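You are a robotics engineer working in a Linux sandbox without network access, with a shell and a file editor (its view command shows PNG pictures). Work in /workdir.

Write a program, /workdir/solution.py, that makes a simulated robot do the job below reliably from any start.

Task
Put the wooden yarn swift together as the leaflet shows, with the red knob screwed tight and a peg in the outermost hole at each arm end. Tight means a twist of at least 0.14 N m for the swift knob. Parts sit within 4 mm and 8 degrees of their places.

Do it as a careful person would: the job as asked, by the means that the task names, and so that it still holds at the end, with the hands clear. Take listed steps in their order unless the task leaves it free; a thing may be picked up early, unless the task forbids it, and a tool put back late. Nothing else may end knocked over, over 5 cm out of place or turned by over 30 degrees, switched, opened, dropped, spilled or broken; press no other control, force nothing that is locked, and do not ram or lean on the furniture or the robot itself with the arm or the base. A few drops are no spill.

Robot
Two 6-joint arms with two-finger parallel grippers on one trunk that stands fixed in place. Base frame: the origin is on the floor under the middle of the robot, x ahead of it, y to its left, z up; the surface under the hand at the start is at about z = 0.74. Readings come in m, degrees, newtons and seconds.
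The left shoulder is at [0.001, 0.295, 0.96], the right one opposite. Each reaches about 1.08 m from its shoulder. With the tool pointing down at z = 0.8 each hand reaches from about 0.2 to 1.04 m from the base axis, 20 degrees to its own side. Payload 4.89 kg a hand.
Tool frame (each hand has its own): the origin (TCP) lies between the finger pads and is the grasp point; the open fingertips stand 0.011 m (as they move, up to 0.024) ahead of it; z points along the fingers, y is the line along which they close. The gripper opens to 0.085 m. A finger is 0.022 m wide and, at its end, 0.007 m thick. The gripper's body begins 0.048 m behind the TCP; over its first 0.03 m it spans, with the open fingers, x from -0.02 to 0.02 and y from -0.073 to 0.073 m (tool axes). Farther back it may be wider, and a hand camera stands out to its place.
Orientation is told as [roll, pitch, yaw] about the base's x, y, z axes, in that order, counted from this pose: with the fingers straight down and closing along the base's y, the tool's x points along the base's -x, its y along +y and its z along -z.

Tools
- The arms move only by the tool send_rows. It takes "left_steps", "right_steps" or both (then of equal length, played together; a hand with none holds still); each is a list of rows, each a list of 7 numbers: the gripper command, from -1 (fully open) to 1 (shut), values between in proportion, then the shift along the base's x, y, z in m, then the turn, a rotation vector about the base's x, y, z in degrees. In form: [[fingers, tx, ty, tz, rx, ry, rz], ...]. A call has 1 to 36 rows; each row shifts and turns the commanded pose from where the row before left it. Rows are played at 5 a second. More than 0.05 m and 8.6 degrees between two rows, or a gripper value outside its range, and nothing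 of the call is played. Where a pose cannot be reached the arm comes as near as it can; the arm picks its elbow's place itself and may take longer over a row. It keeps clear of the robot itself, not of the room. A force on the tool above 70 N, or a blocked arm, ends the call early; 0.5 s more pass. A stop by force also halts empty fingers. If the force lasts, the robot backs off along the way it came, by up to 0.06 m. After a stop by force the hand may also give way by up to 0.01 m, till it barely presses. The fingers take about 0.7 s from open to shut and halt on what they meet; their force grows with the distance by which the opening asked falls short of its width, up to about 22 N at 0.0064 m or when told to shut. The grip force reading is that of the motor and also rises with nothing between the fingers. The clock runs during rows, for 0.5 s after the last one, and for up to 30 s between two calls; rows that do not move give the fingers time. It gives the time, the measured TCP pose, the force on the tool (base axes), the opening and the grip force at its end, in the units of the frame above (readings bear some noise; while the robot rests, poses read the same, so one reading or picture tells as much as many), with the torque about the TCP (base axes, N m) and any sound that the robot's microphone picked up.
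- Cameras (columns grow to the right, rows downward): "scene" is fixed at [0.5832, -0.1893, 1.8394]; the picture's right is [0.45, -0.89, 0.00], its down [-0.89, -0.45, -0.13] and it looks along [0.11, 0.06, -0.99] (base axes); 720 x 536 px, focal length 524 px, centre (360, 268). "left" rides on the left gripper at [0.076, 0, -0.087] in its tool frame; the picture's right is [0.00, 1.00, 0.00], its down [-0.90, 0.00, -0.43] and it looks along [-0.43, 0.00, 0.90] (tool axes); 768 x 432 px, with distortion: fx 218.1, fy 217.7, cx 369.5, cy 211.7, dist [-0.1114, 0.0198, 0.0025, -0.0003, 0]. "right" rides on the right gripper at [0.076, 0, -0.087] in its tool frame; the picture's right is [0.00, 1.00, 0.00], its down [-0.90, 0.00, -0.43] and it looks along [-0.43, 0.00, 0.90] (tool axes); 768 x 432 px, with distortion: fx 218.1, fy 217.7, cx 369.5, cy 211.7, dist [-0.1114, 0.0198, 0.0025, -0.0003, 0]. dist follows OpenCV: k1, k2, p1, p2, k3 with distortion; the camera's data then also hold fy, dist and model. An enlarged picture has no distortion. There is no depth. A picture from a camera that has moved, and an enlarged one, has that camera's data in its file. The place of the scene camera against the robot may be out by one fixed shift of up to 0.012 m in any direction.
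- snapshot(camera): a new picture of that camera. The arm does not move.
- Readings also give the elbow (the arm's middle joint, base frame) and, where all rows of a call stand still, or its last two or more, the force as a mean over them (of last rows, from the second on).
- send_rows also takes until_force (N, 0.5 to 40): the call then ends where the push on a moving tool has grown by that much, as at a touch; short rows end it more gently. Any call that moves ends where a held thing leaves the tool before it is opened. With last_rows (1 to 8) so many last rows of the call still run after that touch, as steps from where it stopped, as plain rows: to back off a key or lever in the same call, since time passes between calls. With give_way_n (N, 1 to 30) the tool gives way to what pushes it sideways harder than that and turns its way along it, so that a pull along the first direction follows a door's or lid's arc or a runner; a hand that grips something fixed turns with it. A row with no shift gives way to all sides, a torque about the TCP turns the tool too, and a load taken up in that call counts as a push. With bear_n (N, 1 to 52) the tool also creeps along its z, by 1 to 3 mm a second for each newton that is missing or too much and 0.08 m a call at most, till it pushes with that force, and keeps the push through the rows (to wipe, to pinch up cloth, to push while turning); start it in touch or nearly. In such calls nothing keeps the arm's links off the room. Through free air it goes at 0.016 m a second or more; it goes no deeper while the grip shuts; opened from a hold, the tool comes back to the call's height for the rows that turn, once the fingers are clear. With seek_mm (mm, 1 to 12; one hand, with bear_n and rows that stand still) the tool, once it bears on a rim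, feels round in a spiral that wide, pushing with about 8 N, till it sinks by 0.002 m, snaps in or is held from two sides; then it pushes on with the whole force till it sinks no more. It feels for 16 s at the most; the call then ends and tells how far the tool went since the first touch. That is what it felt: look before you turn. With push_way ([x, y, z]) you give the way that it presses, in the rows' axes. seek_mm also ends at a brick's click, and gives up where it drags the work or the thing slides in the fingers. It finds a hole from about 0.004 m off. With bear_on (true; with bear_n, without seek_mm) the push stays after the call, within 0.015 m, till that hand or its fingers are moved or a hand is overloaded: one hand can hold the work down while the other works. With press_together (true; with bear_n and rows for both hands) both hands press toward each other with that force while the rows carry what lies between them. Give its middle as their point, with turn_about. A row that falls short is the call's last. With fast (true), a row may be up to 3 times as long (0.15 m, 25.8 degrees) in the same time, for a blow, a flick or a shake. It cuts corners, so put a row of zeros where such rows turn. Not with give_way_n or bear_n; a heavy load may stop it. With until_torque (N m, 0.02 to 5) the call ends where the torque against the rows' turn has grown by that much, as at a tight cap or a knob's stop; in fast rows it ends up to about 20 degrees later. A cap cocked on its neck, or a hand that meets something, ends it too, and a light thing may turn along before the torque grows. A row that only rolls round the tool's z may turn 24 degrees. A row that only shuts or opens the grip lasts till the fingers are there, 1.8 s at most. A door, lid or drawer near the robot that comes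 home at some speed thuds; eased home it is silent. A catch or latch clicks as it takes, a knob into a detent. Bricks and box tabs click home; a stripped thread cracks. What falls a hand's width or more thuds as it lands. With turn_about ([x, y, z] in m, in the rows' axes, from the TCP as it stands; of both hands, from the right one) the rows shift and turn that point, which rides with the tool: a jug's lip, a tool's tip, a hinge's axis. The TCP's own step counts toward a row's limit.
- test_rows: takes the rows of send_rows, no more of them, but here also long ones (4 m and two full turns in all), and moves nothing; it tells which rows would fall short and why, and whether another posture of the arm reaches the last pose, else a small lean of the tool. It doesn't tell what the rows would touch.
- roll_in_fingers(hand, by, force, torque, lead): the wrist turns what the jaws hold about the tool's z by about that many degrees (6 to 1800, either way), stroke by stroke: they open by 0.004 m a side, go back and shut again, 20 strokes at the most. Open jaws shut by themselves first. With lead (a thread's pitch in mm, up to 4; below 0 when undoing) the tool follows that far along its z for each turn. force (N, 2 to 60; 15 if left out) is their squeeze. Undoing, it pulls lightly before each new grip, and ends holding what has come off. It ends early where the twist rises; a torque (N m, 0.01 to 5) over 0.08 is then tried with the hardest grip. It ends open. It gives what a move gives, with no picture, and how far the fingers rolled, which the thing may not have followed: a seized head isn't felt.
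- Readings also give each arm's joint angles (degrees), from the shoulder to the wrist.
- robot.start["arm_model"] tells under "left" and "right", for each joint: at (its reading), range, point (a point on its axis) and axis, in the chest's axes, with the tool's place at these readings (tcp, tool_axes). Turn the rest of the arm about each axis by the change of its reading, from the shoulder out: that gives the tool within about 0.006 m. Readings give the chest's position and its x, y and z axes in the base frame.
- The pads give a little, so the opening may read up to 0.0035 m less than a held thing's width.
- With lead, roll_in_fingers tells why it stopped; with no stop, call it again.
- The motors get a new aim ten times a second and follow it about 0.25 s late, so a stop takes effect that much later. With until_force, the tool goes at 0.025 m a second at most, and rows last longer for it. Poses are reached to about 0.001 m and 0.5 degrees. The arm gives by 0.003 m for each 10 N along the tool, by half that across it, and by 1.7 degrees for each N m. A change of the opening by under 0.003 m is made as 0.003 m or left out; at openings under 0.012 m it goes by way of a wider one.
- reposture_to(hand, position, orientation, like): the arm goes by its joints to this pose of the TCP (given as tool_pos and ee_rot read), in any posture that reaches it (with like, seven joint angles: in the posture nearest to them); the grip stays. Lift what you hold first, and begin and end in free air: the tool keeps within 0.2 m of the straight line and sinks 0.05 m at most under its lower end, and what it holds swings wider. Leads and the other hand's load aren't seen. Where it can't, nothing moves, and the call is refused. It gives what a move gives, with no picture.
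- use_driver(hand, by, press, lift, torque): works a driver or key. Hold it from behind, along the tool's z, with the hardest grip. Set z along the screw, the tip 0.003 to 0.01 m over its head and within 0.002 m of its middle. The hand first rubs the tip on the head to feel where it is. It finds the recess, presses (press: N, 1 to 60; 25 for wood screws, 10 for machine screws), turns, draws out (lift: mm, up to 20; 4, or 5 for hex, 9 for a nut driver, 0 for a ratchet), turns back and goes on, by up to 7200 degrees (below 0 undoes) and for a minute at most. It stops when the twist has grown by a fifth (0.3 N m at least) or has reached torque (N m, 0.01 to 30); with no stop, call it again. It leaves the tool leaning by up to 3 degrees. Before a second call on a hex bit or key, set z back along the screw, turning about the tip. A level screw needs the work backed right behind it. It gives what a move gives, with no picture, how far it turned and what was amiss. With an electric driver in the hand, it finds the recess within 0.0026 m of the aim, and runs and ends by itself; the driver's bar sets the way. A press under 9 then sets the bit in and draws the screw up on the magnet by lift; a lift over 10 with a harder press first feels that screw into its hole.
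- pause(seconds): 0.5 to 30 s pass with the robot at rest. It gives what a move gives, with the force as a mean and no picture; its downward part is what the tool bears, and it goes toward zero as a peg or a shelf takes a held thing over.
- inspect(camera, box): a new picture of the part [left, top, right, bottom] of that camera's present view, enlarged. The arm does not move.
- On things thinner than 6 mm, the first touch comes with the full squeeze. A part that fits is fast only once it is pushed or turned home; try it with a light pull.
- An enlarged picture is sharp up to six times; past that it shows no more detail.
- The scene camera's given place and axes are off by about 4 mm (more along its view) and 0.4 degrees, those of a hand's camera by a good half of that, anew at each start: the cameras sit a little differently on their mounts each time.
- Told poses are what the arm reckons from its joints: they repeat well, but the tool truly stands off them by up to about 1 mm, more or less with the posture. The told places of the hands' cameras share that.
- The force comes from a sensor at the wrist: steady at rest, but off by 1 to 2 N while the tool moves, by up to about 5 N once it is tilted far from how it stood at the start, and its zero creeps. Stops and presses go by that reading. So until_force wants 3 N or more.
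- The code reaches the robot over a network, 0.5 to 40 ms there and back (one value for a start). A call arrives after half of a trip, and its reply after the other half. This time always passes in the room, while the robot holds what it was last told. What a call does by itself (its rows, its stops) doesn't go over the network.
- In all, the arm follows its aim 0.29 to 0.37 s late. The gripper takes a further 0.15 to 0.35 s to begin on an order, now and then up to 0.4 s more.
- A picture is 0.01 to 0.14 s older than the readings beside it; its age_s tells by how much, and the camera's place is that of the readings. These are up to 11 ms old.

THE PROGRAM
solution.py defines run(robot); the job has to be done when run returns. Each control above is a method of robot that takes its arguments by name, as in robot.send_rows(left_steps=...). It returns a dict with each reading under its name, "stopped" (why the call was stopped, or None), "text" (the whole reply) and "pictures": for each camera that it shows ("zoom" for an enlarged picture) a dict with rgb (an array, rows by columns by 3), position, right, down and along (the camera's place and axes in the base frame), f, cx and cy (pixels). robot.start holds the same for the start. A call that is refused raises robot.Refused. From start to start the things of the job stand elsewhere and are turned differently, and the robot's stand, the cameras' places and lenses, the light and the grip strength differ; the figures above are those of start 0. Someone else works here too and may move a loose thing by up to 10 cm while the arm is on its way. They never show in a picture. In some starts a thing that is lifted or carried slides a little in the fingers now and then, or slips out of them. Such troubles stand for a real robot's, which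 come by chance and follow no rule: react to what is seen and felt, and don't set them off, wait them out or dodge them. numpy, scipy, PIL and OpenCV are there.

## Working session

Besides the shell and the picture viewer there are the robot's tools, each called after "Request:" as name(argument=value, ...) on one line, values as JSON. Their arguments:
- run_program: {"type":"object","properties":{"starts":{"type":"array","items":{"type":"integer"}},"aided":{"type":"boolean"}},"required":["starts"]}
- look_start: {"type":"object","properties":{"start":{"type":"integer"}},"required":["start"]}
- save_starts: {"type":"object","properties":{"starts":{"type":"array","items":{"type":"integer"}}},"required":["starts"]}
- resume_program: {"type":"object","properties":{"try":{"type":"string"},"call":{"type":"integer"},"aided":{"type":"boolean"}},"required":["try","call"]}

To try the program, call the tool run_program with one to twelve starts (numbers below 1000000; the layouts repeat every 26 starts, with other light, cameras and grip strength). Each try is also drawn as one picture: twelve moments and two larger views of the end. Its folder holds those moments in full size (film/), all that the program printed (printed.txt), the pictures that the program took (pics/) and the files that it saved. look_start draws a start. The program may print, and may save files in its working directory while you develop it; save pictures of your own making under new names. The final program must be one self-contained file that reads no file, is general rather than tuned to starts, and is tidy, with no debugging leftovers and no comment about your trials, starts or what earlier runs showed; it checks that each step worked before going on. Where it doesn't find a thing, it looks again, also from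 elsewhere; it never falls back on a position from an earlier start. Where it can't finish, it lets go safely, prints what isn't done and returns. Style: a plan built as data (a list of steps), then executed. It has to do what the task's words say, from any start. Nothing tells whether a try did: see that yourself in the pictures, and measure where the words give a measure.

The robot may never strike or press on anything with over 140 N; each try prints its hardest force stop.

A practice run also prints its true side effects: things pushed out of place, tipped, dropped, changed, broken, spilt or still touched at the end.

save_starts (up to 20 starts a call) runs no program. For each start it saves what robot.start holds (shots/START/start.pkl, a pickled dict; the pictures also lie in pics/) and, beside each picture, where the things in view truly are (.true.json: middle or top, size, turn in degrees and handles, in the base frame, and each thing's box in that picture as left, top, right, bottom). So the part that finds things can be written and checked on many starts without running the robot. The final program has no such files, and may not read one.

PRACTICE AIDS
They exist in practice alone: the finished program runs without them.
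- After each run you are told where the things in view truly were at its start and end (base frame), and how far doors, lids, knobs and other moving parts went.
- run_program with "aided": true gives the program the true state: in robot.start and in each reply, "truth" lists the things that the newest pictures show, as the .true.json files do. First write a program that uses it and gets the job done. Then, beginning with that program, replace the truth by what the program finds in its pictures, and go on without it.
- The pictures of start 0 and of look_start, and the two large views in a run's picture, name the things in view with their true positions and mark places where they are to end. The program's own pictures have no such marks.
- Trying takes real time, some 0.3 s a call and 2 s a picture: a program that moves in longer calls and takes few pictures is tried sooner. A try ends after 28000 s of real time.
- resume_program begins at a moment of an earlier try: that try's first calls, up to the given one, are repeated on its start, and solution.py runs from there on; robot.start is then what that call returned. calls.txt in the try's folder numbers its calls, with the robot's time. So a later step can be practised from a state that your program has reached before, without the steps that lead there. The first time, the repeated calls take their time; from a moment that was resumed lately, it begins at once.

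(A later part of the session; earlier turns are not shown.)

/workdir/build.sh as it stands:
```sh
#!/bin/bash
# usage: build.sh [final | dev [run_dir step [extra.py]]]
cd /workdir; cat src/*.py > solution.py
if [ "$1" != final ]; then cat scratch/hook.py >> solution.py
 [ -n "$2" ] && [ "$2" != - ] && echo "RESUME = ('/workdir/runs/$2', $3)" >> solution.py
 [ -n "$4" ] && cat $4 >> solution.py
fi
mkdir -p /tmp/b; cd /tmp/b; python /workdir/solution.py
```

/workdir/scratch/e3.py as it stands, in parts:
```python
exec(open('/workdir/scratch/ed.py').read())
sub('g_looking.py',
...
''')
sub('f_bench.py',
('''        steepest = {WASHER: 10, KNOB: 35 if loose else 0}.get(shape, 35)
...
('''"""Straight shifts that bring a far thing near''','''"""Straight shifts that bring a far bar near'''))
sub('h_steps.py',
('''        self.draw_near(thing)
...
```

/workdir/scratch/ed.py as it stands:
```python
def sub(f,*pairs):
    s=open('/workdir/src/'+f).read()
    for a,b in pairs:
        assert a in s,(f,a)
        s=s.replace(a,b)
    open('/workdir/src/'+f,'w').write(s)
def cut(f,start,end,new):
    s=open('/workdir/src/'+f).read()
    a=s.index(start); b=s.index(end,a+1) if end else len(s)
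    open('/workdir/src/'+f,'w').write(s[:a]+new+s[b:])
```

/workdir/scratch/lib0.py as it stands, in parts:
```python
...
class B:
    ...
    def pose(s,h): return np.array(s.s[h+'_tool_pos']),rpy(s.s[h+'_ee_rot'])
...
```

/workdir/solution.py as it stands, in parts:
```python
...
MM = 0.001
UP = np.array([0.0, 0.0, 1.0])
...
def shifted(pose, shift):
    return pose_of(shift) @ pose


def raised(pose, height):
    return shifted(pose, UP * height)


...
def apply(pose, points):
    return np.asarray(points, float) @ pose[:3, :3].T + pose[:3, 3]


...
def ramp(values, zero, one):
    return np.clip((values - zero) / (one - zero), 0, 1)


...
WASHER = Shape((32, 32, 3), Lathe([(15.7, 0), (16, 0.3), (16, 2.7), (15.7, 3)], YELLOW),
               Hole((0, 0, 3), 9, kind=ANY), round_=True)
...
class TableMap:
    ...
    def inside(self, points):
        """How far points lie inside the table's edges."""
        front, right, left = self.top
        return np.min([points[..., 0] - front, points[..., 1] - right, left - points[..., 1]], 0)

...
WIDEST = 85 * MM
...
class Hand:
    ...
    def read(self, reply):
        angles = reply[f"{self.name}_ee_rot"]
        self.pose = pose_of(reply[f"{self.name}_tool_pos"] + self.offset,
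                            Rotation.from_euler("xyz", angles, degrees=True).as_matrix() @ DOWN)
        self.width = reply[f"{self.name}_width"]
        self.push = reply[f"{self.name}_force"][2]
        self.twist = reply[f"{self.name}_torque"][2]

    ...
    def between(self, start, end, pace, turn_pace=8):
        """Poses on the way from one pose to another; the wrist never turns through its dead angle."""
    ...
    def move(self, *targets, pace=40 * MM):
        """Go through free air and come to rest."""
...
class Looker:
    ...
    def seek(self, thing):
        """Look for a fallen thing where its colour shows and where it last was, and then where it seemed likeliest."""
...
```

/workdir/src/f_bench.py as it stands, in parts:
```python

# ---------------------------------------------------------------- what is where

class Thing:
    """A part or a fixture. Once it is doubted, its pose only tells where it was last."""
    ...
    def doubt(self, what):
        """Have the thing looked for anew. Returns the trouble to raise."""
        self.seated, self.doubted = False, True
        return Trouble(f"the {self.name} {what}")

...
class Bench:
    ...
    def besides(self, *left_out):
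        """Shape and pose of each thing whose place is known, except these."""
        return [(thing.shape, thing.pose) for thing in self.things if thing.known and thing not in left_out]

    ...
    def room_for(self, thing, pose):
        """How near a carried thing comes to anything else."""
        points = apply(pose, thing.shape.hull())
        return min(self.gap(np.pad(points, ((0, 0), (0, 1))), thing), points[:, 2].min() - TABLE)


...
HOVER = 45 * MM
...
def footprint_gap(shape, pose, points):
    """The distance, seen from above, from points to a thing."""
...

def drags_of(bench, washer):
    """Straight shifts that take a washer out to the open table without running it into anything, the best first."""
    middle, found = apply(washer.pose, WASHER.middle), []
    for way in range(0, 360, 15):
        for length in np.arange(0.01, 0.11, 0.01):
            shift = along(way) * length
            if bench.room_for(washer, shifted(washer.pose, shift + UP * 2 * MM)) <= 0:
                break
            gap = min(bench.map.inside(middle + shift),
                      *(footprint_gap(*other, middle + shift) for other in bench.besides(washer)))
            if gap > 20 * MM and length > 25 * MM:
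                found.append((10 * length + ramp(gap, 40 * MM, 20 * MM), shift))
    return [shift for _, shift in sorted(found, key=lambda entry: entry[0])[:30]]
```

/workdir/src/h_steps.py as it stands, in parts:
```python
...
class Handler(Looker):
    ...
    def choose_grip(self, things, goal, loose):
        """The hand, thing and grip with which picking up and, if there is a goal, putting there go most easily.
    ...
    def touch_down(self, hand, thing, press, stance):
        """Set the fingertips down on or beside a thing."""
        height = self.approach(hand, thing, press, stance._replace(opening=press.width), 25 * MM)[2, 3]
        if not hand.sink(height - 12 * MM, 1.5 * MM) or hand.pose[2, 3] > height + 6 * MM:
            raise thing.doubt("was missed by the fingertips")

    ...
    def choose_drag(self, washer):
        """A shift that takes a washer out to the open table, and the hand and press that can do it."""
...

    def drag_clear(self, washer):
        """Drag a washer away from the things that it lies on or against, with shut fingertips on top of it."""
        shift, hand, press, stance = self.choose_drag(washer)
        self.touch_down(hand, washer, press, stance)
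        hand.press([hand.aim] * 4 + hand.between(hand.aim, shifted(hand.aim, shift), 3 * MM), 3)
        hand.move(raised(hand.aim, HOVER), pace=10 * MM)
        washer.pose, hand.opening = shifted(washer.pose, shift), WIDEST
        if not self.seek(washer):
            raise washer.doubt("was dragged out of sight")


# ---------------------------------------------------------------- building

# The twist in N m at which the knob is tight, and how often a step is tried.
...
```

```bash
cd /workdir && cat scratch/p.py; ls runs/065_start83 | grep '^s0' | tr '\n' ' '; python - <<'EOF'
import cv2,glob,numpy as np
fs=[f'/workdir/runs/065_start83/s{n:03d}_{i}_WASHER.jpg' for n in (8,17,19,27,45) for i in (0,1,2)]
ims=[]
for f in fs:
    im=cv2.imread(f); h,w=im.shape[:2]
    ims.append(cv2.resize(im,(560,315)))
W=np.vstack([np.hstack(ims[i:i+3]) for i in range(0,len(ims),3)])
cv2.imwrite('/workdir/scratch/a.png',W)
EOF
grep -v "^   fit\|VERIFY" runs/065_start83/log.txt | sed -n 20,75p | cut -c1-250
```

```text
import sys,glob,numpy as np
from PIL import Image,ImageDraw
run,cols,size=sys.argv[1],int(sys.argv[2]),int(sys.argv[3]); ims=[]
for n in sys.argv[4:]:
    f=glob.glob(f'/workdir/runs/{run}/pics/{int(n):03d}_*.png')[0]
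    im=Image.open(f).convert('RGB'); s=size/max(im.size); im=im.resize((int(im.width*s),int(im.height*s)),Image.LANCZOS)
    ImageDraw.Draw(im).text((4,4),n,fill=(0,255,0)); ims.append(im)
h=max(i.height for i in ims); W=Image.new('RGB',(size*cols,h*((len(ims)+cols-1)//cols)))
for k,i in enumerate(ims): W.paste(i,(k%cols*size,k//cols*h))
W.save('/workdir/scratch/a.png')
s008_0_WASHER.jpg s008_1_WASHER.jpg s008_2_WASHER.jpg s016_0_WASHER.jpg s016_1_WASHER.jpg s016_2_WASHER.jpg s017_0_WASHER.jpg s017_1_WASHER.jpg s017_2_WASHER.jpg s019_0_WASHER.jpg s019_1_WASHER.jpg s019_2_WASHER.jpg s027_0_WASHER.jpg s027_1_WASHER.jpg s027_2_WASHER.jpg s035_0_WASHER.jpg s035_1_WASHER.jpg s035_2_WASHER.jpg s043_0_WASHER.jpg s043_1_WASHER.jpg s043_2_WASHER.jpg s045_0_WASHER.jpg s045_1_WASHER.jpg s045_2_WASHER.jpg s053_0_WASHER.jpg s053_1_WASHER.jpg s053_2_WASHER.jpg s055_0_WASHER.jpg s055_1_WASHER.jpg s055_2_WASHER.jpg    SEEK8 WASHER guess [ 755.  -422.5] -> [ 775.7 -436.9  756. ] yaw -65.4 sl 89.9 tilt 90 score 0.83 11s
== 11 put on the second washer (call 232, t 596.9, real 38)
   GRIP 0.0s None
   GRIP 0.0s None
Trouble: the fingers cannot get at the washer
== RECOVER call 232 t 596.9
#233 t609.1 send l 1r d[0. 0. 0.]  -> [ 498.8  520.6 1050.6] [0.2, -0.2, -0.2] w85.1 F[-0.1, -0.1, 0.9] T[0.0, 0.0, -0.02]   e110.4
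#234 t610.4 send l 3r d[0. 0. 0.]  -> [ 498.8  520.6 1050.6] [0.2, -0.2, -0.2] w85.1 F[-0.1, -0.2, 0.4] T[0.01, -0.01, -0.03]   e110.4
#235 t611.3 send r 1r d[0. 0. 0.]  -> [ 734.7 -271.8  914.3] [-0.1, 0.1, -11.2] w85.1 F[0.9, -0.9, -0.3] T[0.14, 0.13, 0.01]   e83.3
#236 t612.8 send r 4r d[ 0.   0.  26.6]  -> [ 735.  -272.1  940.5] [-0.1, 0.1, -11.2] w85.1 F[-0.2, 0.3, -1.2] T[-0.03, -0.03, 0.0]   e81.4
#237 t616.5 send r 15r d[-235.  -408.7  110. ]  -> [ 499.5 -680.9 1050.8] [-0.1, 0.1, 0.0] w85.1 F[0.1, 0.0, -0.3] T[0.01, 0.02, 0.01]   e102.0
#238 t620.0 send l 14r d[ 219.5 -379.9   46.6]  -> [ 719.1  140.2 1097.7] [0.3, -10.1, 0.1] w85.1 F[0.2, 0.3, 1.0] T[-0.08, 0.07, -0.03]   e69.9
#239 t623.1 send r 12r d[220.2 279.9  46.8]  -> [ 720.1 -400.7 1097.9] [-0.3, -9.9, 0.1] w85.1 F[0.0, -0.6, -0.1] T[0.09, 0.0, 0.02]   e81.3
#240 snapshot left 
#241 snapshot right 
#242 inspect right [256, 107, 397, 212]
#243 inspect left [329, 122, 457, 194]
#244 t630.4 send l 14r d[-219.5  379.9  -46.6]  -> [ 499.1  520.6 1050.4] [0.0, -0.2, -0.2] w85.1 F[0.2, -0.4, 0.4] T[0.05, 0.04, 0.0]   e110.3
#245 t633.1 send r 10r d[ -41.4 -154.5 -183.1]  -> [ 678.4 -555.9  914.4] [-0.3, 0.0, -11.3] w85.1 F[0.0, 0.5, -0.5] T[-0.05, 0.01, 0.01]   e94.6
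#246 inspect right [382, 111, 640, 332]
#247 t635.7 send r 9r d[131.6 121.2  67.9]  -> [ 810.  -434.9  982.9] [-0.3, 0.0, -11.3] w85.1 F[-0.2, 0.0, -0.9] T[0.0, -0.02, -0.01]   e64.5
#248 inspect right [240, 0, 477, 240]
#249 t638.2 send r 9r d[-75.4 162.1 -68.3]  -> [ 734.6 -273.1  914.6] [-0.3, 0.0, -11.3] w85.1 F[-0.3, -0.4, -0.3] T[0.08, -0.04, 0.01]   e83.4
#250 inspect right [87, 103, 364, 326]
   SEEK16 WASHER guess [ 755.  -422.5] -> [ 781.1 -447.4  745.4] yaw -125.8 sl 19.9 tilt 20 score 0.72 12s
#251 t652.7 send r 11r d[ -37.  -297.9    0.3]  -> [ 697.2 -571.1  914.4] [0.0, 0.0, -12.2] w85.1 F[0.3, 0.2, -0.6] T[-0.01, 0.07, 0.0]   e90.5
#252 inspect right [361, 81, 623, 342]
#253 t655.3 send r 9r d[133.5 119.1  67.9]  -> [ 831.1 -451.7  982.1] [0.0, 0.0, -12.3] w85.1 F[-0.6, 0.1, -0.6] T[-0.02, -0.08, 0.01]   e59.1
#254 inspect right [228, 0, 505, 255]
#255 t657.8 send r 9r d[-72.8 163.3 -68.3]  -> [ 758.  -288.   913.8] [0.0, 0.0, -12.2] w85.1 F[0.5, -0.8, 0.4] T[0.12, 0.07, 0.01]   e79.4
#256 inspect right [96, 76, 381, 341]
   SEEK17 WASHER guess [ 775.7 -436.9] -> [ 774.8 -438.4  758.3] yaw -65.3 sl 88.1 tilt 88 score 0.75 10s
   GRIP 0.0s None
   GRIP 0.0s None
#257 t670.9 send r 8r d[  16.8 -153.   -88.4]  -> [ 774.4 -441.7  825.4] [-0.1, -0.2, 0.3] w62.5 F[0.6, -0.3, 0.7] T[0.05, 0.09, 0.01]   e83.3
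#258 inspect right [308, 166, 436, 270]
#259 t672.9 send r 6r d[  1.5   3.  -10. ]  -> [ 775.9 -438.9  815.5] [-0.2, -0.1, -5.6] w0.0 F[0.0, 0.2, 0.1] T[-0.01, 0.0, 0.01]   e83.3
#260 t676.5 send r 19r d[  0.    0.  -27.1] {'until_force': 4.0} -> [ 776.  -438.7  798.7] [-0.2, -0.1, -5.6] w0.0 F[0.1, -0.1, 1.4] T[0.0, 0.06, 0.01] stopped in row 15 (right hand): the force on the tool changed by as much as was asked; the command
#261 t682.8 send r 28r d[-67.6 -18.1   0. ] {'bear_n': 3.1, 'push_way': [0, 0, -1]} -> [ 708.9 -457.9  783.9] [-0.2, -0.1, -5.6] w0.0 F[0.2, -0.6, -0.3] T[0.11, 0.04, 0.01]   e97.4
#262 t684.9 send r 7r d[ 0.  0. 45.]  -> [ 708.4 -458.1  828.7] [-0.2, -0.1, -5.6] w0.0 F[-0.2, 0.2, -1.4] T[-0.01, -0.02, 0.0]   e96.1
#263 t688.2 send r 7r d[-30.1 -96.8  85.3]  -> [ 678.6 -554.9  914.2] [0.2, 0.2, -11.0] w84.8 F[-0.1, 0.4, -0.6] T[-0.05, 0.0, 0.0]   e94.4
#264 inspect right [380, 113, 635, 333]
#265 t690.8 send r 9r d[131.6 121.2  67.9]  -> [ 810.4 -434.1  982.1] [0.2, 0.2, -11.0] w84.8 F[0.1, -0.5, 0.2] T[0.08, 0.02, 0.0]   e64.4
#266 inspect right [238, 0, 475, 240]
#267 t693.3 send r 9r d[-75.4 162.1 -68.3]  -> [ 734.6 -271.7  913.4] [0.2, 0.1, -11.0] w84.8 F[0.3, -0.6, 0.3] T[0.1, 0.04, 0.01]   e83.5
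#268 inspect right [80, 103, 361, 328]
   SEEK19 WASHER guess [ 755.  -422.5] -> [ 753.7 -446.2  759.2] yaw -254.9 sl 89.8 tilt 90 score 0.86 12s
   GRIP 0.0s None
Trouble: the washer cannot be gripped where it lies
== RECOVER call 268 t 693.3
#269 t705.8 send l 1r d[0. 0. 0.]  -> [ 499.1  520.4 1050.5] [0.0, -0.2, -0.2] w85.1 F[-0.2, 0.0, 0.9] T[-0.04, 0.0, -0.04]   e110.3
#270 t707.1 send l 3r d[0. 0. 0.]  -> [ 499.1  520.4 1050.5] [0.0, -0.2, -0.2] w85.1 F[-0.3, -0.1, 0.5] T[-0.02, -0.01, -0.05]   e110.3
#271 t708.0 send r 1r d[0. 0. 0.]  -> [ 734.6 -271.7  913.4] [0.2, 0.2, -11.0] w84.8 F[0.2, -0.8, 0.4] T[0.13, 0.03, 0.01]   e83.5
#272 t709.5 send r 4r d[ 0.   0.  26.6]  -> [ 734.7 -271.7  940.4] [0.2, 0.2, -11.0] w84.8 F[0.1, 0.0, -0.8] T[0.01, 0.02, -0.01]   e81.5
#273 t713.2 send r 15r d[-235.  -408.7  110. ]  -> [ 499.1 -680.7 1050.4] [-0.1, 0.2, 0.1] w84.8 F[0.1, -0.1, 0.1] T[0.03, 0.03, 0.0]   e101.9
#274 t716.7 send l 14r d[ 219.5 -379.9   46.6]  -> [ 718.9  140.4 1097.8] [0.0, -10.2, -0.1] w85.1 F[-0.3, 0.3, 0.7] T[-0.08, 0.01, -0.01]   e70.2
```

View /workdir/scratch/a.png

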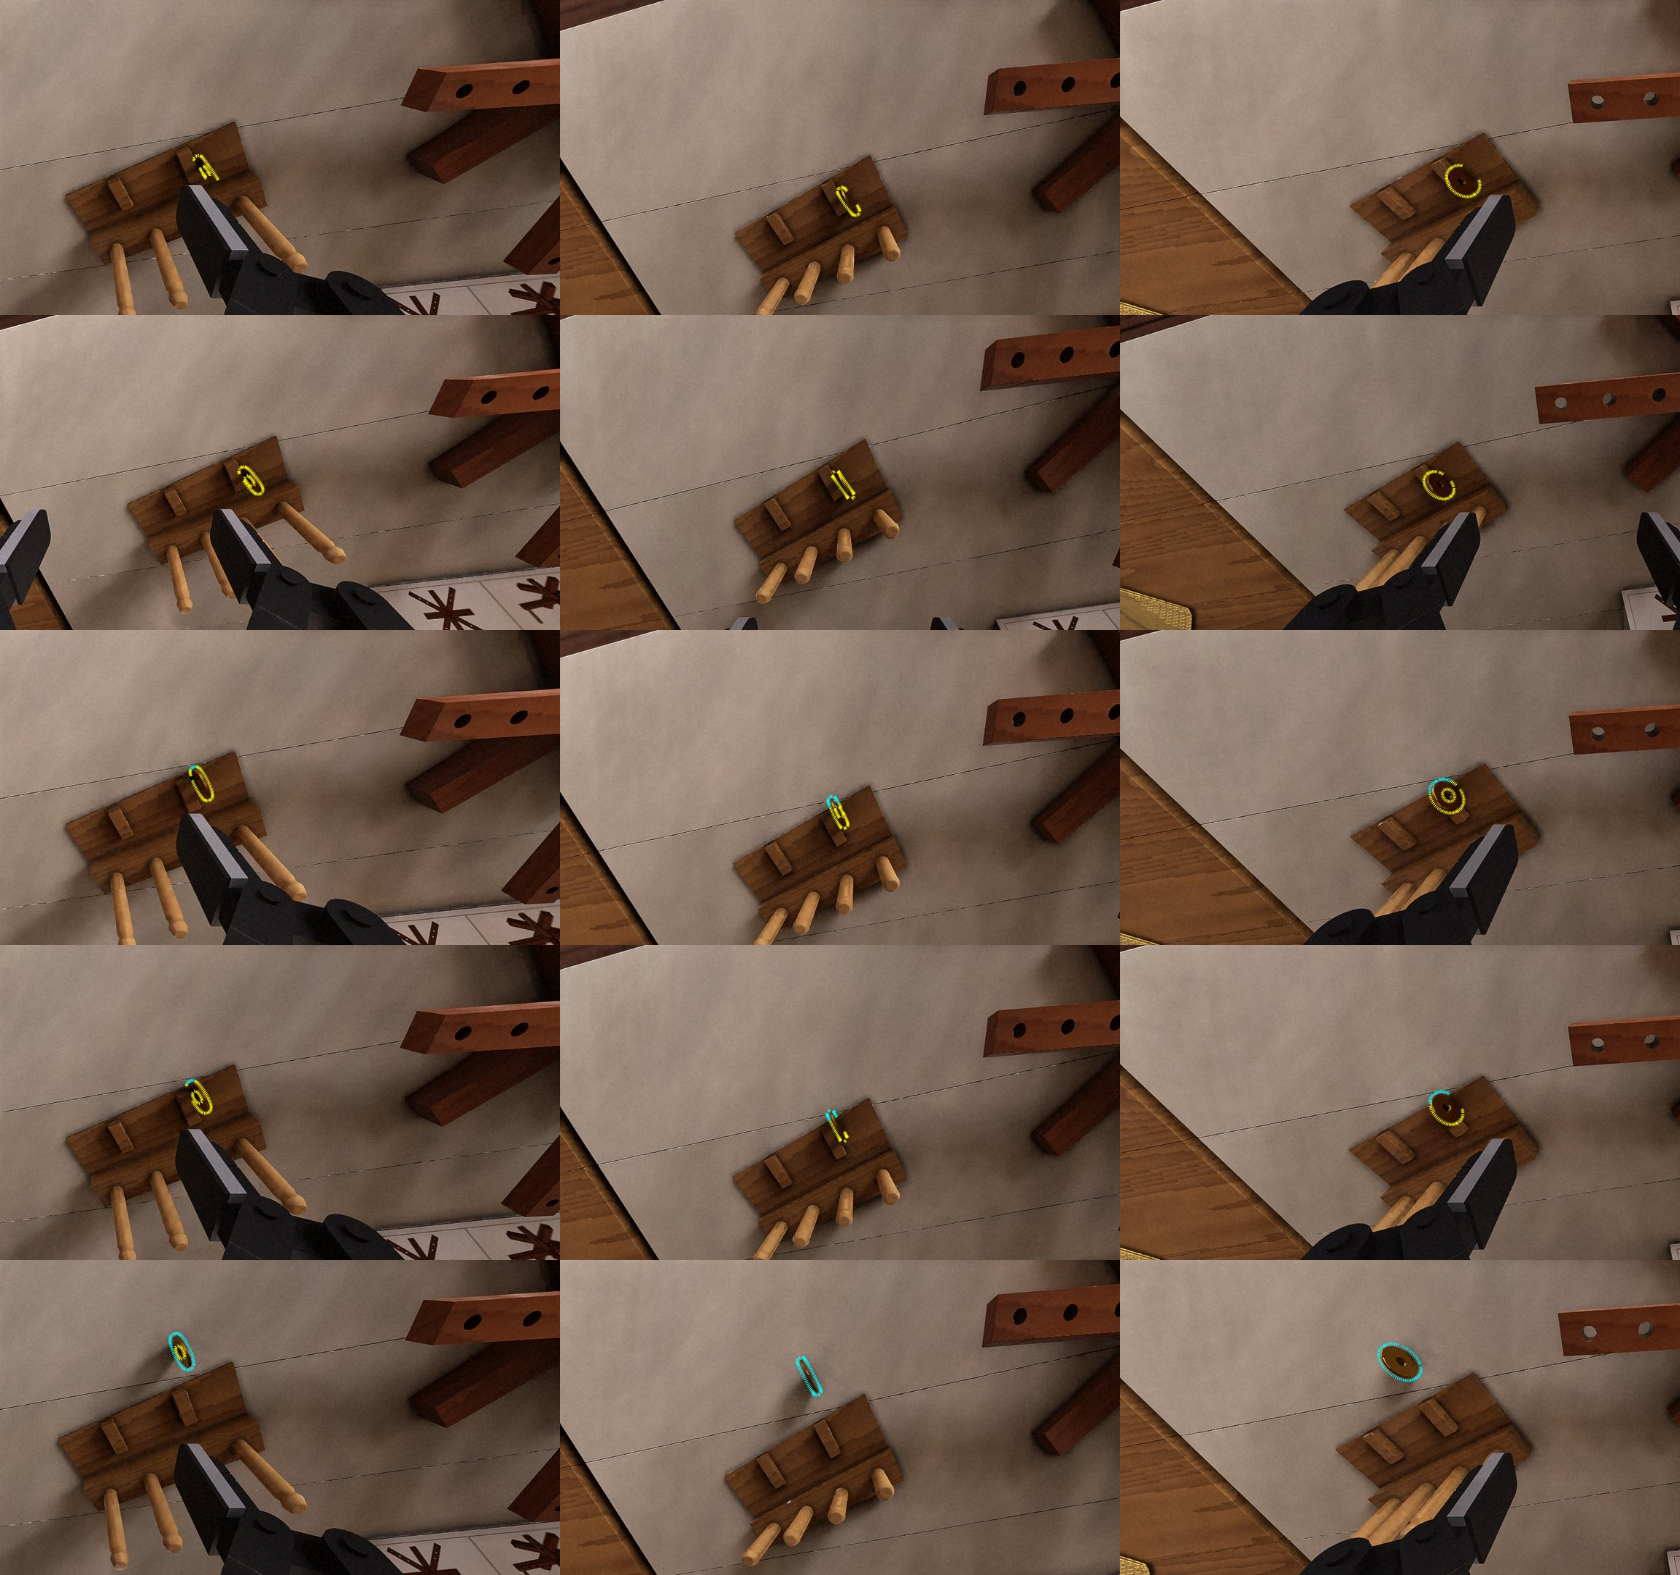

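```bash
cd /workdir && python - <<'EOF'
exec(open('scratch/ed.py').read())
cut('f_bench.py','def drags_of(',None,'''def drags_of(bench, washer):
    """Straight shifts that take a washer out to the open table without running it into anything, the best first.

    One that stands on its edge is to be tipped over rather than rolled.
    """
    def gap_at(point):
        return min(bench.map.inside(point), *(footprint_gap(*other, point) for other in bench.besides(washer)))

    middle, found = apply(washer.pose, WASHER.middle), []
    lift = UP * (2 if gap_at(middle) > 0 else 6) * MM
    for way in map(along, range(0, 360, 15)):
        for length in np.arange(0.01, 0.11, 0.01):
            if bench.room_for(washer, shifted(washer.pose, way * length + lift)) <= 0:
                break
            gap = gap_at(middle + way * length)
            if gap > 20 * MM and length > 25 * MM:
                cost = 10 * length + ramp(gap, 40 * MM, 20 * MM) - abs(way @ washer.pose[:3, 2]) ** 2
                found.append((cost, way * length))
    return [shift for _, shift in sorted(found, key=lambda entry: entry[0])[:30]]
''')
cut('h_steps.py','    def drag_clear(','\n\n# ------','''    def drag_clear(self, washer):
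        """Drag a washer with shut fingertips on top of it, until it lies where it can be gripped."""
        for _ in range(3):
            shift, hand, press, stance = self.choose_drag(washer)
            self.touch_down(hand, washer, press, stance)
            hand.press([hand.aim] * 4 + hand.between(hand.aim, shifted(hand.aim, shift), 3 * MM), 3)
            hand.move(raised(hand.aim, HOVER), pace=10 * MM)
            washer.pose, hand.opening = shifted(washer.pose, shift / 2), WIDEST
            if not self.seek(washer):
                raise washer.doubt("was dragged out of sight")
            if self.choose_grip([washer], None, loose=True):
                return
''')
EOF
./build.sh dev 063_start83 11 scratch/x_83.py; grep -n -A16 "def drag_clear" solution.py
```

```text
1919:    def drag_clear(self, washer):
1920-        """Drag a washer with shut fingertips on top of it, until it lies where it can be gripped."""
1921-        for _ in range(3):
1922-            shift, hand, press, stance = self.choose_drag(washer)
1923-            self.touch_down(hand, washer, press, stance)
1924-            hand.press([hand.aim] * 4 + hand.between(hand.aim, shifted(hand.aim, shift), 3 * MM), 3)
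1925-            hand.move(raised(hand.aim, HOVER), pace=10 * MM)
1926-            washer.pose, hand.opening = shifted(washer.pose, shift / 2), WIDEST
1927-            if not self.seek(washer):
1928-                raise washer.doubt("was dragged out of sight")
1929-            if self.choose_grip([washer], None, loose=True):
1930-                return
1931-
1932-
1933-# ---------------------------------------------------------------- building
1934-
1935-# The twist in N m at which the knob is tight, and how often a step is tried.
```

Request:
resume_program(try="runs/062_start83", call=272)

```text
start 83: the program ran to its end; ended at 1432 s after 315 calls; force stops 0; side effects: none; picture: runs/066_start83/film.png
truly, at the start (base frame, m): 
truly, at the end (base frame, m): swift foot with axle middle [0.733, -0.086, 0.781], turned -53.0 degrees; swift cross foot middle [0.733, -0.087, 0.752], turned 38.0 degrees; swift hub middle [0.733, -0.086, 0.775], turned 40.0 degrees; swift arm middle [0.733, -0.086, 0.798], turned 173.0 degrees; swift arm middle [0.733, -0.086, 0.798], turned 83.0 degrees; yarn peg middle [0.82, -0.402, 0.797], turned -74.0 degrees; yarn peg middle [0.834, -0.45, 0.797], turned -74.0 degrees; yarn peg middle [0.848, -0.498, 0.797], turned -74.0 degrees; yarn peg middle [0.862, -0.546, 0.797], turned -74.0 degrees; brass washer middle [0.769, -0.412, 0.745], turned -82.0 degrees; swift knob middle [0.796, 0.187, 0.753], turned -67.0 degrees
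25 WASHER guess [ 757.5 -420. ] -> [ 771.8 -419.7  742.6] yaw 10.7 sl 9.5 tilt 9 score 0.99 12s
   SEEK27 WASHER guess [ 757.5 -420. ] -> [ 770.4 -419.5  744.8] yaw -7.1 sl 6.0 tilt 6 score 0.94 11s
   SEEK29 WASHER guess [ 757.5 -420. ] -> [ 770.3 -419.5  744.8] yaw -11.2 sl 5.2 tilt 5 score 0.95 11s
   SEEK31 WASHER guess [ 757.5 -420. ] -> [ 770.2 -419.1  744.9] yaw 12.8 sl 7.0 tilt 7 score 0.96 11s
Trouble: the washer cannot be gripped where it lies
== RECOVER call 307 t 796.4
   SEEK39 WASHER guess [ 757.5 -422.5] -> [ 770.3 -419.4  744.6] yaw -6.5 sl 6.0 tilt 6 score 0.97 11s
   SEEK41 WASHER guess [ 757.5 -422.5] -> [ 769.7 -418.6  745.1] yaw -1.4 sl 6.2 tilt 6 score 0.93 11s
   SEEK43 WASHER guess [ 757.5 -422.5] -> [ 770.7 -417.4  743. ] yaw 15.8 sl 10.8 tilt 11 score 0.99 11s
   SEEK45 WASHER guess [ 757.5 -422.5] -> [ 769.7 -416.4  744.7] yaw 4.8 sl 5.4 tilt 5 score 0.97 11s
Trouble: the washer cannot be gripped where it lies
== RECOVER call 362 t 950.7
   SEEK53 WASHER guess [ 757.5 -420. ] -> [ 769.6 -416.3  744.8] yaw 1.2 sl 6.3 tilt 6 score 0.96 11s
   SEEK55 WASHER guess [ 757.5 -420. ] -> [ 769.3 -416.   745.1] yaw 4.8 sl 6.3 tilt 6 score 0.98 11s
   SEEK57 WASHER guess [ 757.5 -420. ] -> [ 769.2 -416.1  744.9] yaw -17.2 sl 7.3 tilt 7 score 0.93 11s
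   SEEK59 WASHER guess [ 757.5 -420. ] -> [ 768.8 -414.9  745.2] yaw -12.0 sl 7.3 tilt 7 score 0.94 12s
Trouble: the washer cannot be gripped where it lies
== RECOVER call 416 t 1104.1
   SEEK67 WASHER guess [ 757.5 -417.5] -> [ 768.8 -414.9  745. ] yaw 9.5 sl 6.0 tilt 6 score 0.96 12s
   SEEK69 WASHER guess [ 757.5 -417.5] -> [ 768.8 -414.4  744.9] yaw 6.6 sl 5.9 tilt 6 score 0.97 12s
   SEEK71 WASHER guess [ 757.5 -417.5] -> [ 768.5 -413.7  745. ] yaw 6.2 sl 5.2 tilt 5 score 0.96 12s
   SEEK73 WASHER guess [ 757.5 -417.5] -> [ 768.3 -413.2  744.8] yaw 2.0 sl 6.1 tilt 6 score 0.96 11s
Trouble: the washer cannot be gripped where it lies
== RECOVER call 470 t 1259.4
   SEEK81 WASHER guess [ 757.5 -420. ] -> [ 768.4 -413.2  744.9] yaw -13.6 sl 6.1 tilt 6 score 0.95 12s
   SEEK83 WASHER guess [ 757.5 -420. ] -> [ 768.1 -412.9  742.8] yaw 24.2 sl 10.2 tilt 10 score 0.94 12s
   SEEK85 WASHER guess [ 757.5 -420. ] -> [ 768.4 -412.9  744.6] yaw -12.3 sl 9.4 tilt 9 score 0.91 11s
   SEEK87 WASHER guess [ 757.5 -420. ] -> [ 768.3 -412.4  744.9] yaw 6.2 sl 6.1 tilt 6 score 0.96 11s
Trouble: the washer cannot be gripped where it lies
FAILED in step 11 call 525: <run_path>.Stuck: one step kept going wrong
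```

```bash
cd /workdir && grep -v "^   fit\|VERIFY" runs/066_start83/log.txt | grep -B3 -A2 "bear_n" | cut -c1-230 | head -48; grep -n "SEEK" runs/066_start83/log.txt | head -8 | cut -c1-170; ls runs/066_start83 | grep WASHER | head -20 | tr '\n' ' '
```

```text
#273 inspect right [303, 168, 431, 265]
#274 t702.1 send r 6r d[  0.2  -0.6 -10.2]  -> [ 771.6 -420.1  788.5] [0.0, 0.2, -7.3] w0.0 F[-0.4, 0.0, 0.1] T[0.01, -0.06, 0.0]   e84.8
#275 t705.5 send r 18r d[  0.    0.  -26.2] {'until_force': 4.0} -> [ 771.7 -420.2  771. ] [0.0, 0.1, -7.3] w0.0 F[-0.3, -0.1, 0.8] T[0.03, -0.05, 0.0] stopped in row 14 (right hand): the force on the tool changed by as much as wa
#276 t711.8 send r 28r d[-35.   60.6   0. ] {'bear_n': 3.1, 'push_way': [0, 0, -1]} -> [ 736.1 -360.3  763.8] [-0.1, 0.0, -7.2] w0.0 F[1.8, -2.0, 4.1] T[0.03, 0.01, 0.03]   e92.2
#277 t713.9 send r 7r d[ 0.  0. 45.]  -> [ 735.6 -359.9  807. ] [0.0, 0.1, -7.3] w0.0 F[0.0, -0.5, -0.4] T[0.1, 0.0, -0.01]   e91.2
#278 t717.0 send r 10r d[ -54.2 -192.2  105.4]  -> [ 681.6 -552.3  913. ] [0.2, 0.2, -11.0] w85.1 F[-0.5, -0.2, -0.6] T[0.05, -0.06, 0.01]   e94.1
--
#285 inspect right [302, 178, 430, 261]
#286 t739.0 send r 6r d[ 0.5 -0.8 -8.7]  -> [ 770.8 -419.7  790.3] [0.1, 0.3, -13.1] w0.0 F[0.2, 0.0, -0.1] T[0.01, 0.04, 0.02]   e84.8
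#287 t742.8 send r 18r d[  0.    0.  -26.8] {'until_force': 4.0} -> [ 770.8 -419.5  770.7] [0.1, 0.3, -13.1] w0.0 F[-0.2, 0.0, 1.1] T[0.02, -0.04, 0.01] stopped in row 16 (right hand): the force on the tool changed by as much as w
#288 t749.1 send r 28r d[-35.   60.6   0. ] {'bear_n': 2.9, 'push_way': [0, 0, -1]} -> [ 735.  -360.1  763.8] [0.1, 0.1, -13.1] w0.0 F[1.4, -1.4, 2.4] T[0.01, 0.01, 0.0]   e92.3
#289 t751.2 send r 7r d[ 0.  0. 45.]  -> [ 734.3 -359.6  807.5] [0.1, 0.3, -13.1] w0.0 F[-0.1, 0.0, -0.8] T[0.01, -0.01, 0.0]   e91.3
#290 t754.2 send r 10r d[ -53.1 -192.4  105.4]  -> [ 681.4 -552.2  912.8] [-0.2, 0.2, -11.1] w84.8 F[0.2, 0.2, -0.5] T[-0.02, 0.05, 0.01]   e94.1
--
#297 inspect right [306, 179, 434, 260]
#298 t776.1 send r 6r d[ 1.1 -0.7 -8.5]  -> [ 770.8 -419.5  790.5] [0.0, 0.2, -9.5] w0.0 F[0.3, 0.8, 0.2] T[-0.09, 0.06, 0.02]   e84.8
#299 t779.9 send r 19r d[  0.    0.  -27.2] {'until_force': 4.0} -> [ 771.  -419.3  771. ] [0.0, 0.2, -9.5] w0.0 F[0.3, -0.1, 0.4] T[0.02, 0.02, 0.01] stopped in row 16 (right hand): the force on the tool changed by as much as was
#300 t786.2 send r 28r d[-35.   60.6   0. ] {'bear_n': 3.2, 'push_way': [0, 0, -1]} -> [ 735.3 -359.7  763.9] [-0.1, 0.1, -9.5] w0.0 F[1.0, -1.2, 2.2] T[0.07, -0.07, 0.01]   e92.2
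#301 t788.3 send r 7r d[ 0.  0. 45.]  -> [ 735.1 -359.8  807.5] [0.0, 0.2, -9.5] w0.0 F[-0.1, -0.1, -1.2] T[0.02, 0.0, 0.0]   e91.1
#302 t791.3 send r 10r d[ -53.4 -192.8  105.3]  -> [ 682.  -552.8  913.2] [0.1, 0.0, -11.1] w84.8 F[0.3, -0.2, -0.6] T[0.05, 0.06, 0.01]   e94.1
--
#327 inspect right [302, 175, 430, 260]
#328 t854.5 send r 6r d[ 0.1 -0.  -9.2]  -> [ 770.7 -419.2  789.7] [0.1, 0.1, -12.9] w0.0 F[-0.2, -0.4, -0.5] T[0.06, -0.02, 0.02]   e85.0
#329 t858.0 send r 18r d[  0.    0.  -26.4] {'until_force': 4.0} -> [ 771.1 -419.2  771. ] [0.1, 0.1, -12.9] w0.0 F[-0.1, 0.3, 1.7] T[-0.02, 0.0, 0.03] stopped in row 15 (right hand): the force on the tool changed by as much as wa
#330 t864.3 send r 28r d[-35.   60.6   0. ] {'bear_n': 2.5, 'push_way': [0, 0, -1]} -> [ 735.5 -359.8  763.8] [0.0, 0.0, -12.9] w0.0 F[1.3, -3.7, 4.7] T[0.12, 0.07, 0.03]   e92.3
#331 t866.4 send r 7r d[ 0.  0. 45.]  -> [ 734.9 -359.2  806.9] [0.1, 0.1, -12.9] w0.0 F[-0.4, -0.2, -0.9] T[0.05, -0.04, 0.0]   e91.4
#332 t869.4 send r 10r d[ -54.1 -194.9  105.4]  -> [ 680.7 -554.5  912.9] [0.3, 0.0, -11.3] w85.1 F[0.1, 0.2, -0.1] T[-0.02, 0.03, 0.01]   e94.3
--
#339 inspect right [301, 174, 429, 263]
#340 t891.2 send r 6r d[ 1.1 -0.4 -8.9]  -> [ 770.  -418.6  791.2] [0.2, 0.1, -12.9] w0.0 F[0.3, -0.2, 0.6] T[0.06, 0.07, 0.02]   e85.1
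#341 t895.0 send r 19r d[  0.    0.  -27.4] {'until_force': 4.0} -> [ 770.2 -418.2  771. ] [0.2, 0.1, -12.9] w0.0 F[-0.4, -0.3, 1.5] T[0.07, -0.05, 0.02] stopped in row 16 (right hand): the force on the tool changed by as much as 
#342 t901.3 send r 28r d[-35.   60.6   0. ] {'bear_n': 3.6, 'push_way': [0, 0, -1]} -> [ 735.  -358.4  763.9] [0.1, 0.0, -12.8] w0.0 F[1.3, -1.8, 3.4] T[0.11, -0.03, 0.02]   e92.4
#343 t903.4 send r 7r d[ 0.  0. 45.]  -> [ 734.2 -358.3  807.3] [0.2, 0.1, -12.9] w0.0 F[-0.3, -0.3, -1.4] T[0.07, -0.01, 0.01]   e91.4
#344 t906.5 send r 10r d[ -53.6 -196.3  105.3]  -> [ 680.8 -554.7  912.9] [-0.1, 0.0, -11.7] w85.1 F[-0.1, 0.1, 0.0] T[0.02, 0.0, 0.0]   e94.3
--
#352 t928.0 send r 6r d[-0.3 -0.8 -8.5]  -> [ 770.5 -417.6  790. ] [0.0, 0.1, -7.3] w0.0 F[0.1, -0.2, 0.0] T[0.05, 0.02, 0.01]   e85.1
#353 t929.9 send r 6r d[-0.2 -0.6  0. ]  -> [ 770.3 -418.1  790.2] [0.0, 0.1, -7.3] w0.0 F[-0.1, -0.6, 0.3] T[0.11, 0.0, 0.02]   e85.1
#354 t933.9 send r 19r d[  0.    0.  -27.2] {'until_force': 4.0} -> [ 769.8 -418.7  770.8] [0.0, 0.0, -7.3] w0.0 F[0.4, -0.5, 0.6] T[0.11, 0.05, 0.01] stopped in row 17 (right hand): the force on the tool changed by as much as was
#355 t940.1 send r 28r d[ 0. 70.  0.] {'bear_n': 3.3, 'push_way': [0, 0, -1]} -> [ 770.6 -348.7  763.8] [0.0, 0.0, -7.3] w0.0 F[-0.4, -2.2, 2.6] T[0.08, -0.09, 0.02]   e84.9
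#356 t942.2 send r 7r d[ 0.  0. 45.]  -> [ 770.2 -348.9  807.7] [0.0, 0.0, -7.3] w0.0 F[-0.6, 0.2, -0.7] T[0.0, -0.08, 0.01]   e84.0
#357 t945.6 send r 11r d[ -89.2 -206.   105.4]  -> [ 680.5 -554.7  913.1] [-0.1, 0.1, -11.0] w84.8 F[0.1, 0.8, -0.2] T[-0.08, 0.01, 0.01]   e94.3
--
#382 inspect right [302, 174, 430, 265]
#383 t1009.1 send r 6r d[ 2.5 -0.3 -9.3]  -> [ 770.9 -416.6  790.7] [0.2, 0.1, -10.0] w0.0 F[-0.1, 0.1, -0.2] T[0.02, 0.01, 0.01]   e85.0
#384 t1013.1 send r 19r d[  0.    0.  -27.1] {'until_force': 4.0} -> [ 771.2 -416.3  770.9] [0.2, 0.1, -10.0] w0.0 F[-0.3, 0.3, 0.3] T[-0.01, -0.04, 0.02] stopped in row 17 (right hand): the force on the tool changed by as much as
#385 t1019.4 send r 28r d[-35.   60.6   0. ] {'bear_n': 2.8, 'push_way': [0, 0, -1]} -> [ 735.4 -357.1  763.9] [0.1, 0.0, -10.0] w0.0 F[1.3, -2.2, 2.1] T[0.12, 0.04, 0.03]   e92.2
#386 t1021.5 send r 7r d[ 0.  0. 45.]  -> [ 734.9 -356.6  807.8] [0.2, 0.1, -10.0] w0.0 F[-0.8, -0.2, -0.5] T[0.04, -0.1, -0.01]   e91.3
#387 t1024.5 send r 10r d[ -53.5 -195.4  105.3]  -> [ 681.5 -552.5  913.2] [-0.2, 0.0, -10.9] w84.8 F[-0.5, 0.1, -0.5] T[0.0, -0.06, -0.01]   e94.2
29:   SEEK8 WASHER guess [ 755.  -422.5] -> [ 780.8 -447.3  745.5] yaw -128.8 sl 20.0 tilt 20 score 0.74 11s
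62:   SEEK16 WASHER guess [ 755.  -422.5] -> [ 776.2 -440.1  755.1] yaw -105.9 sl 24.3 tilt 24 score 0.74 11s
98:   SEEK25 WASHER guess [ 757.5 -420. ] -> [ 771.8 -419.7  742.6] yaw 10.7 sl 9.5 tilt 9 score 0.99 12s
114:   SEEK27 WASHER guess [ 757.5 -420. ] -> [ 770.4 -419.5  744.8] yaw -7.1 sl 6.0 tilt 6 score 0.94 11s
129:   SEEK29 WASHER guess [ 757.5 -420. ] -> [ 770.3 -419.5  744.8] yaw -11.2 sl 5.2 tilt 5 score 0.95 11s
144:   SEEK31 WASHER guess [ 757.5 -420. ] -> [ 770.2 -419.1  744.9] yaw 12.8 sl 7.0 tilt 7 score 0.96 11s
176:   SEEK39 WASHER guess [ 757.5 -422.5] -> [ 770.3 -419.4  744.6] yaw -6.5 sl 6.0 tilt 6 score 0.97 11s
192:   SEEK41 WASHER guess [ 757.5 -422.5] -> [ 769.7 -418.6  745.1] yaw -1.4 sl 6.2 tilt 6 score 0.93 11s
s008_0_WASHER.jpg s008_1_WASHER.jpg s008_2_WASHER.jpg s016_0_WASHER.jpg s016_1_WASHER.jpg s016_2_WASHER.jpg s025_0_WASHER.jpg s025_1_WASHER.jpg s025_2_WASHER.jpg s027_0_WASHER.jpg s027_1_WASHER.jpg s027_2_WASHER.jpg s029_0_WASHER.jpg s029_1_WASHER.jpg s029_2_WASHER.jpg s031_0_WASHER.jpg s031_1_WASHER.jpg s031_2_WASHER.jpg s039_0_WASHER.jpg s039_1_WASHER.jpg 
```

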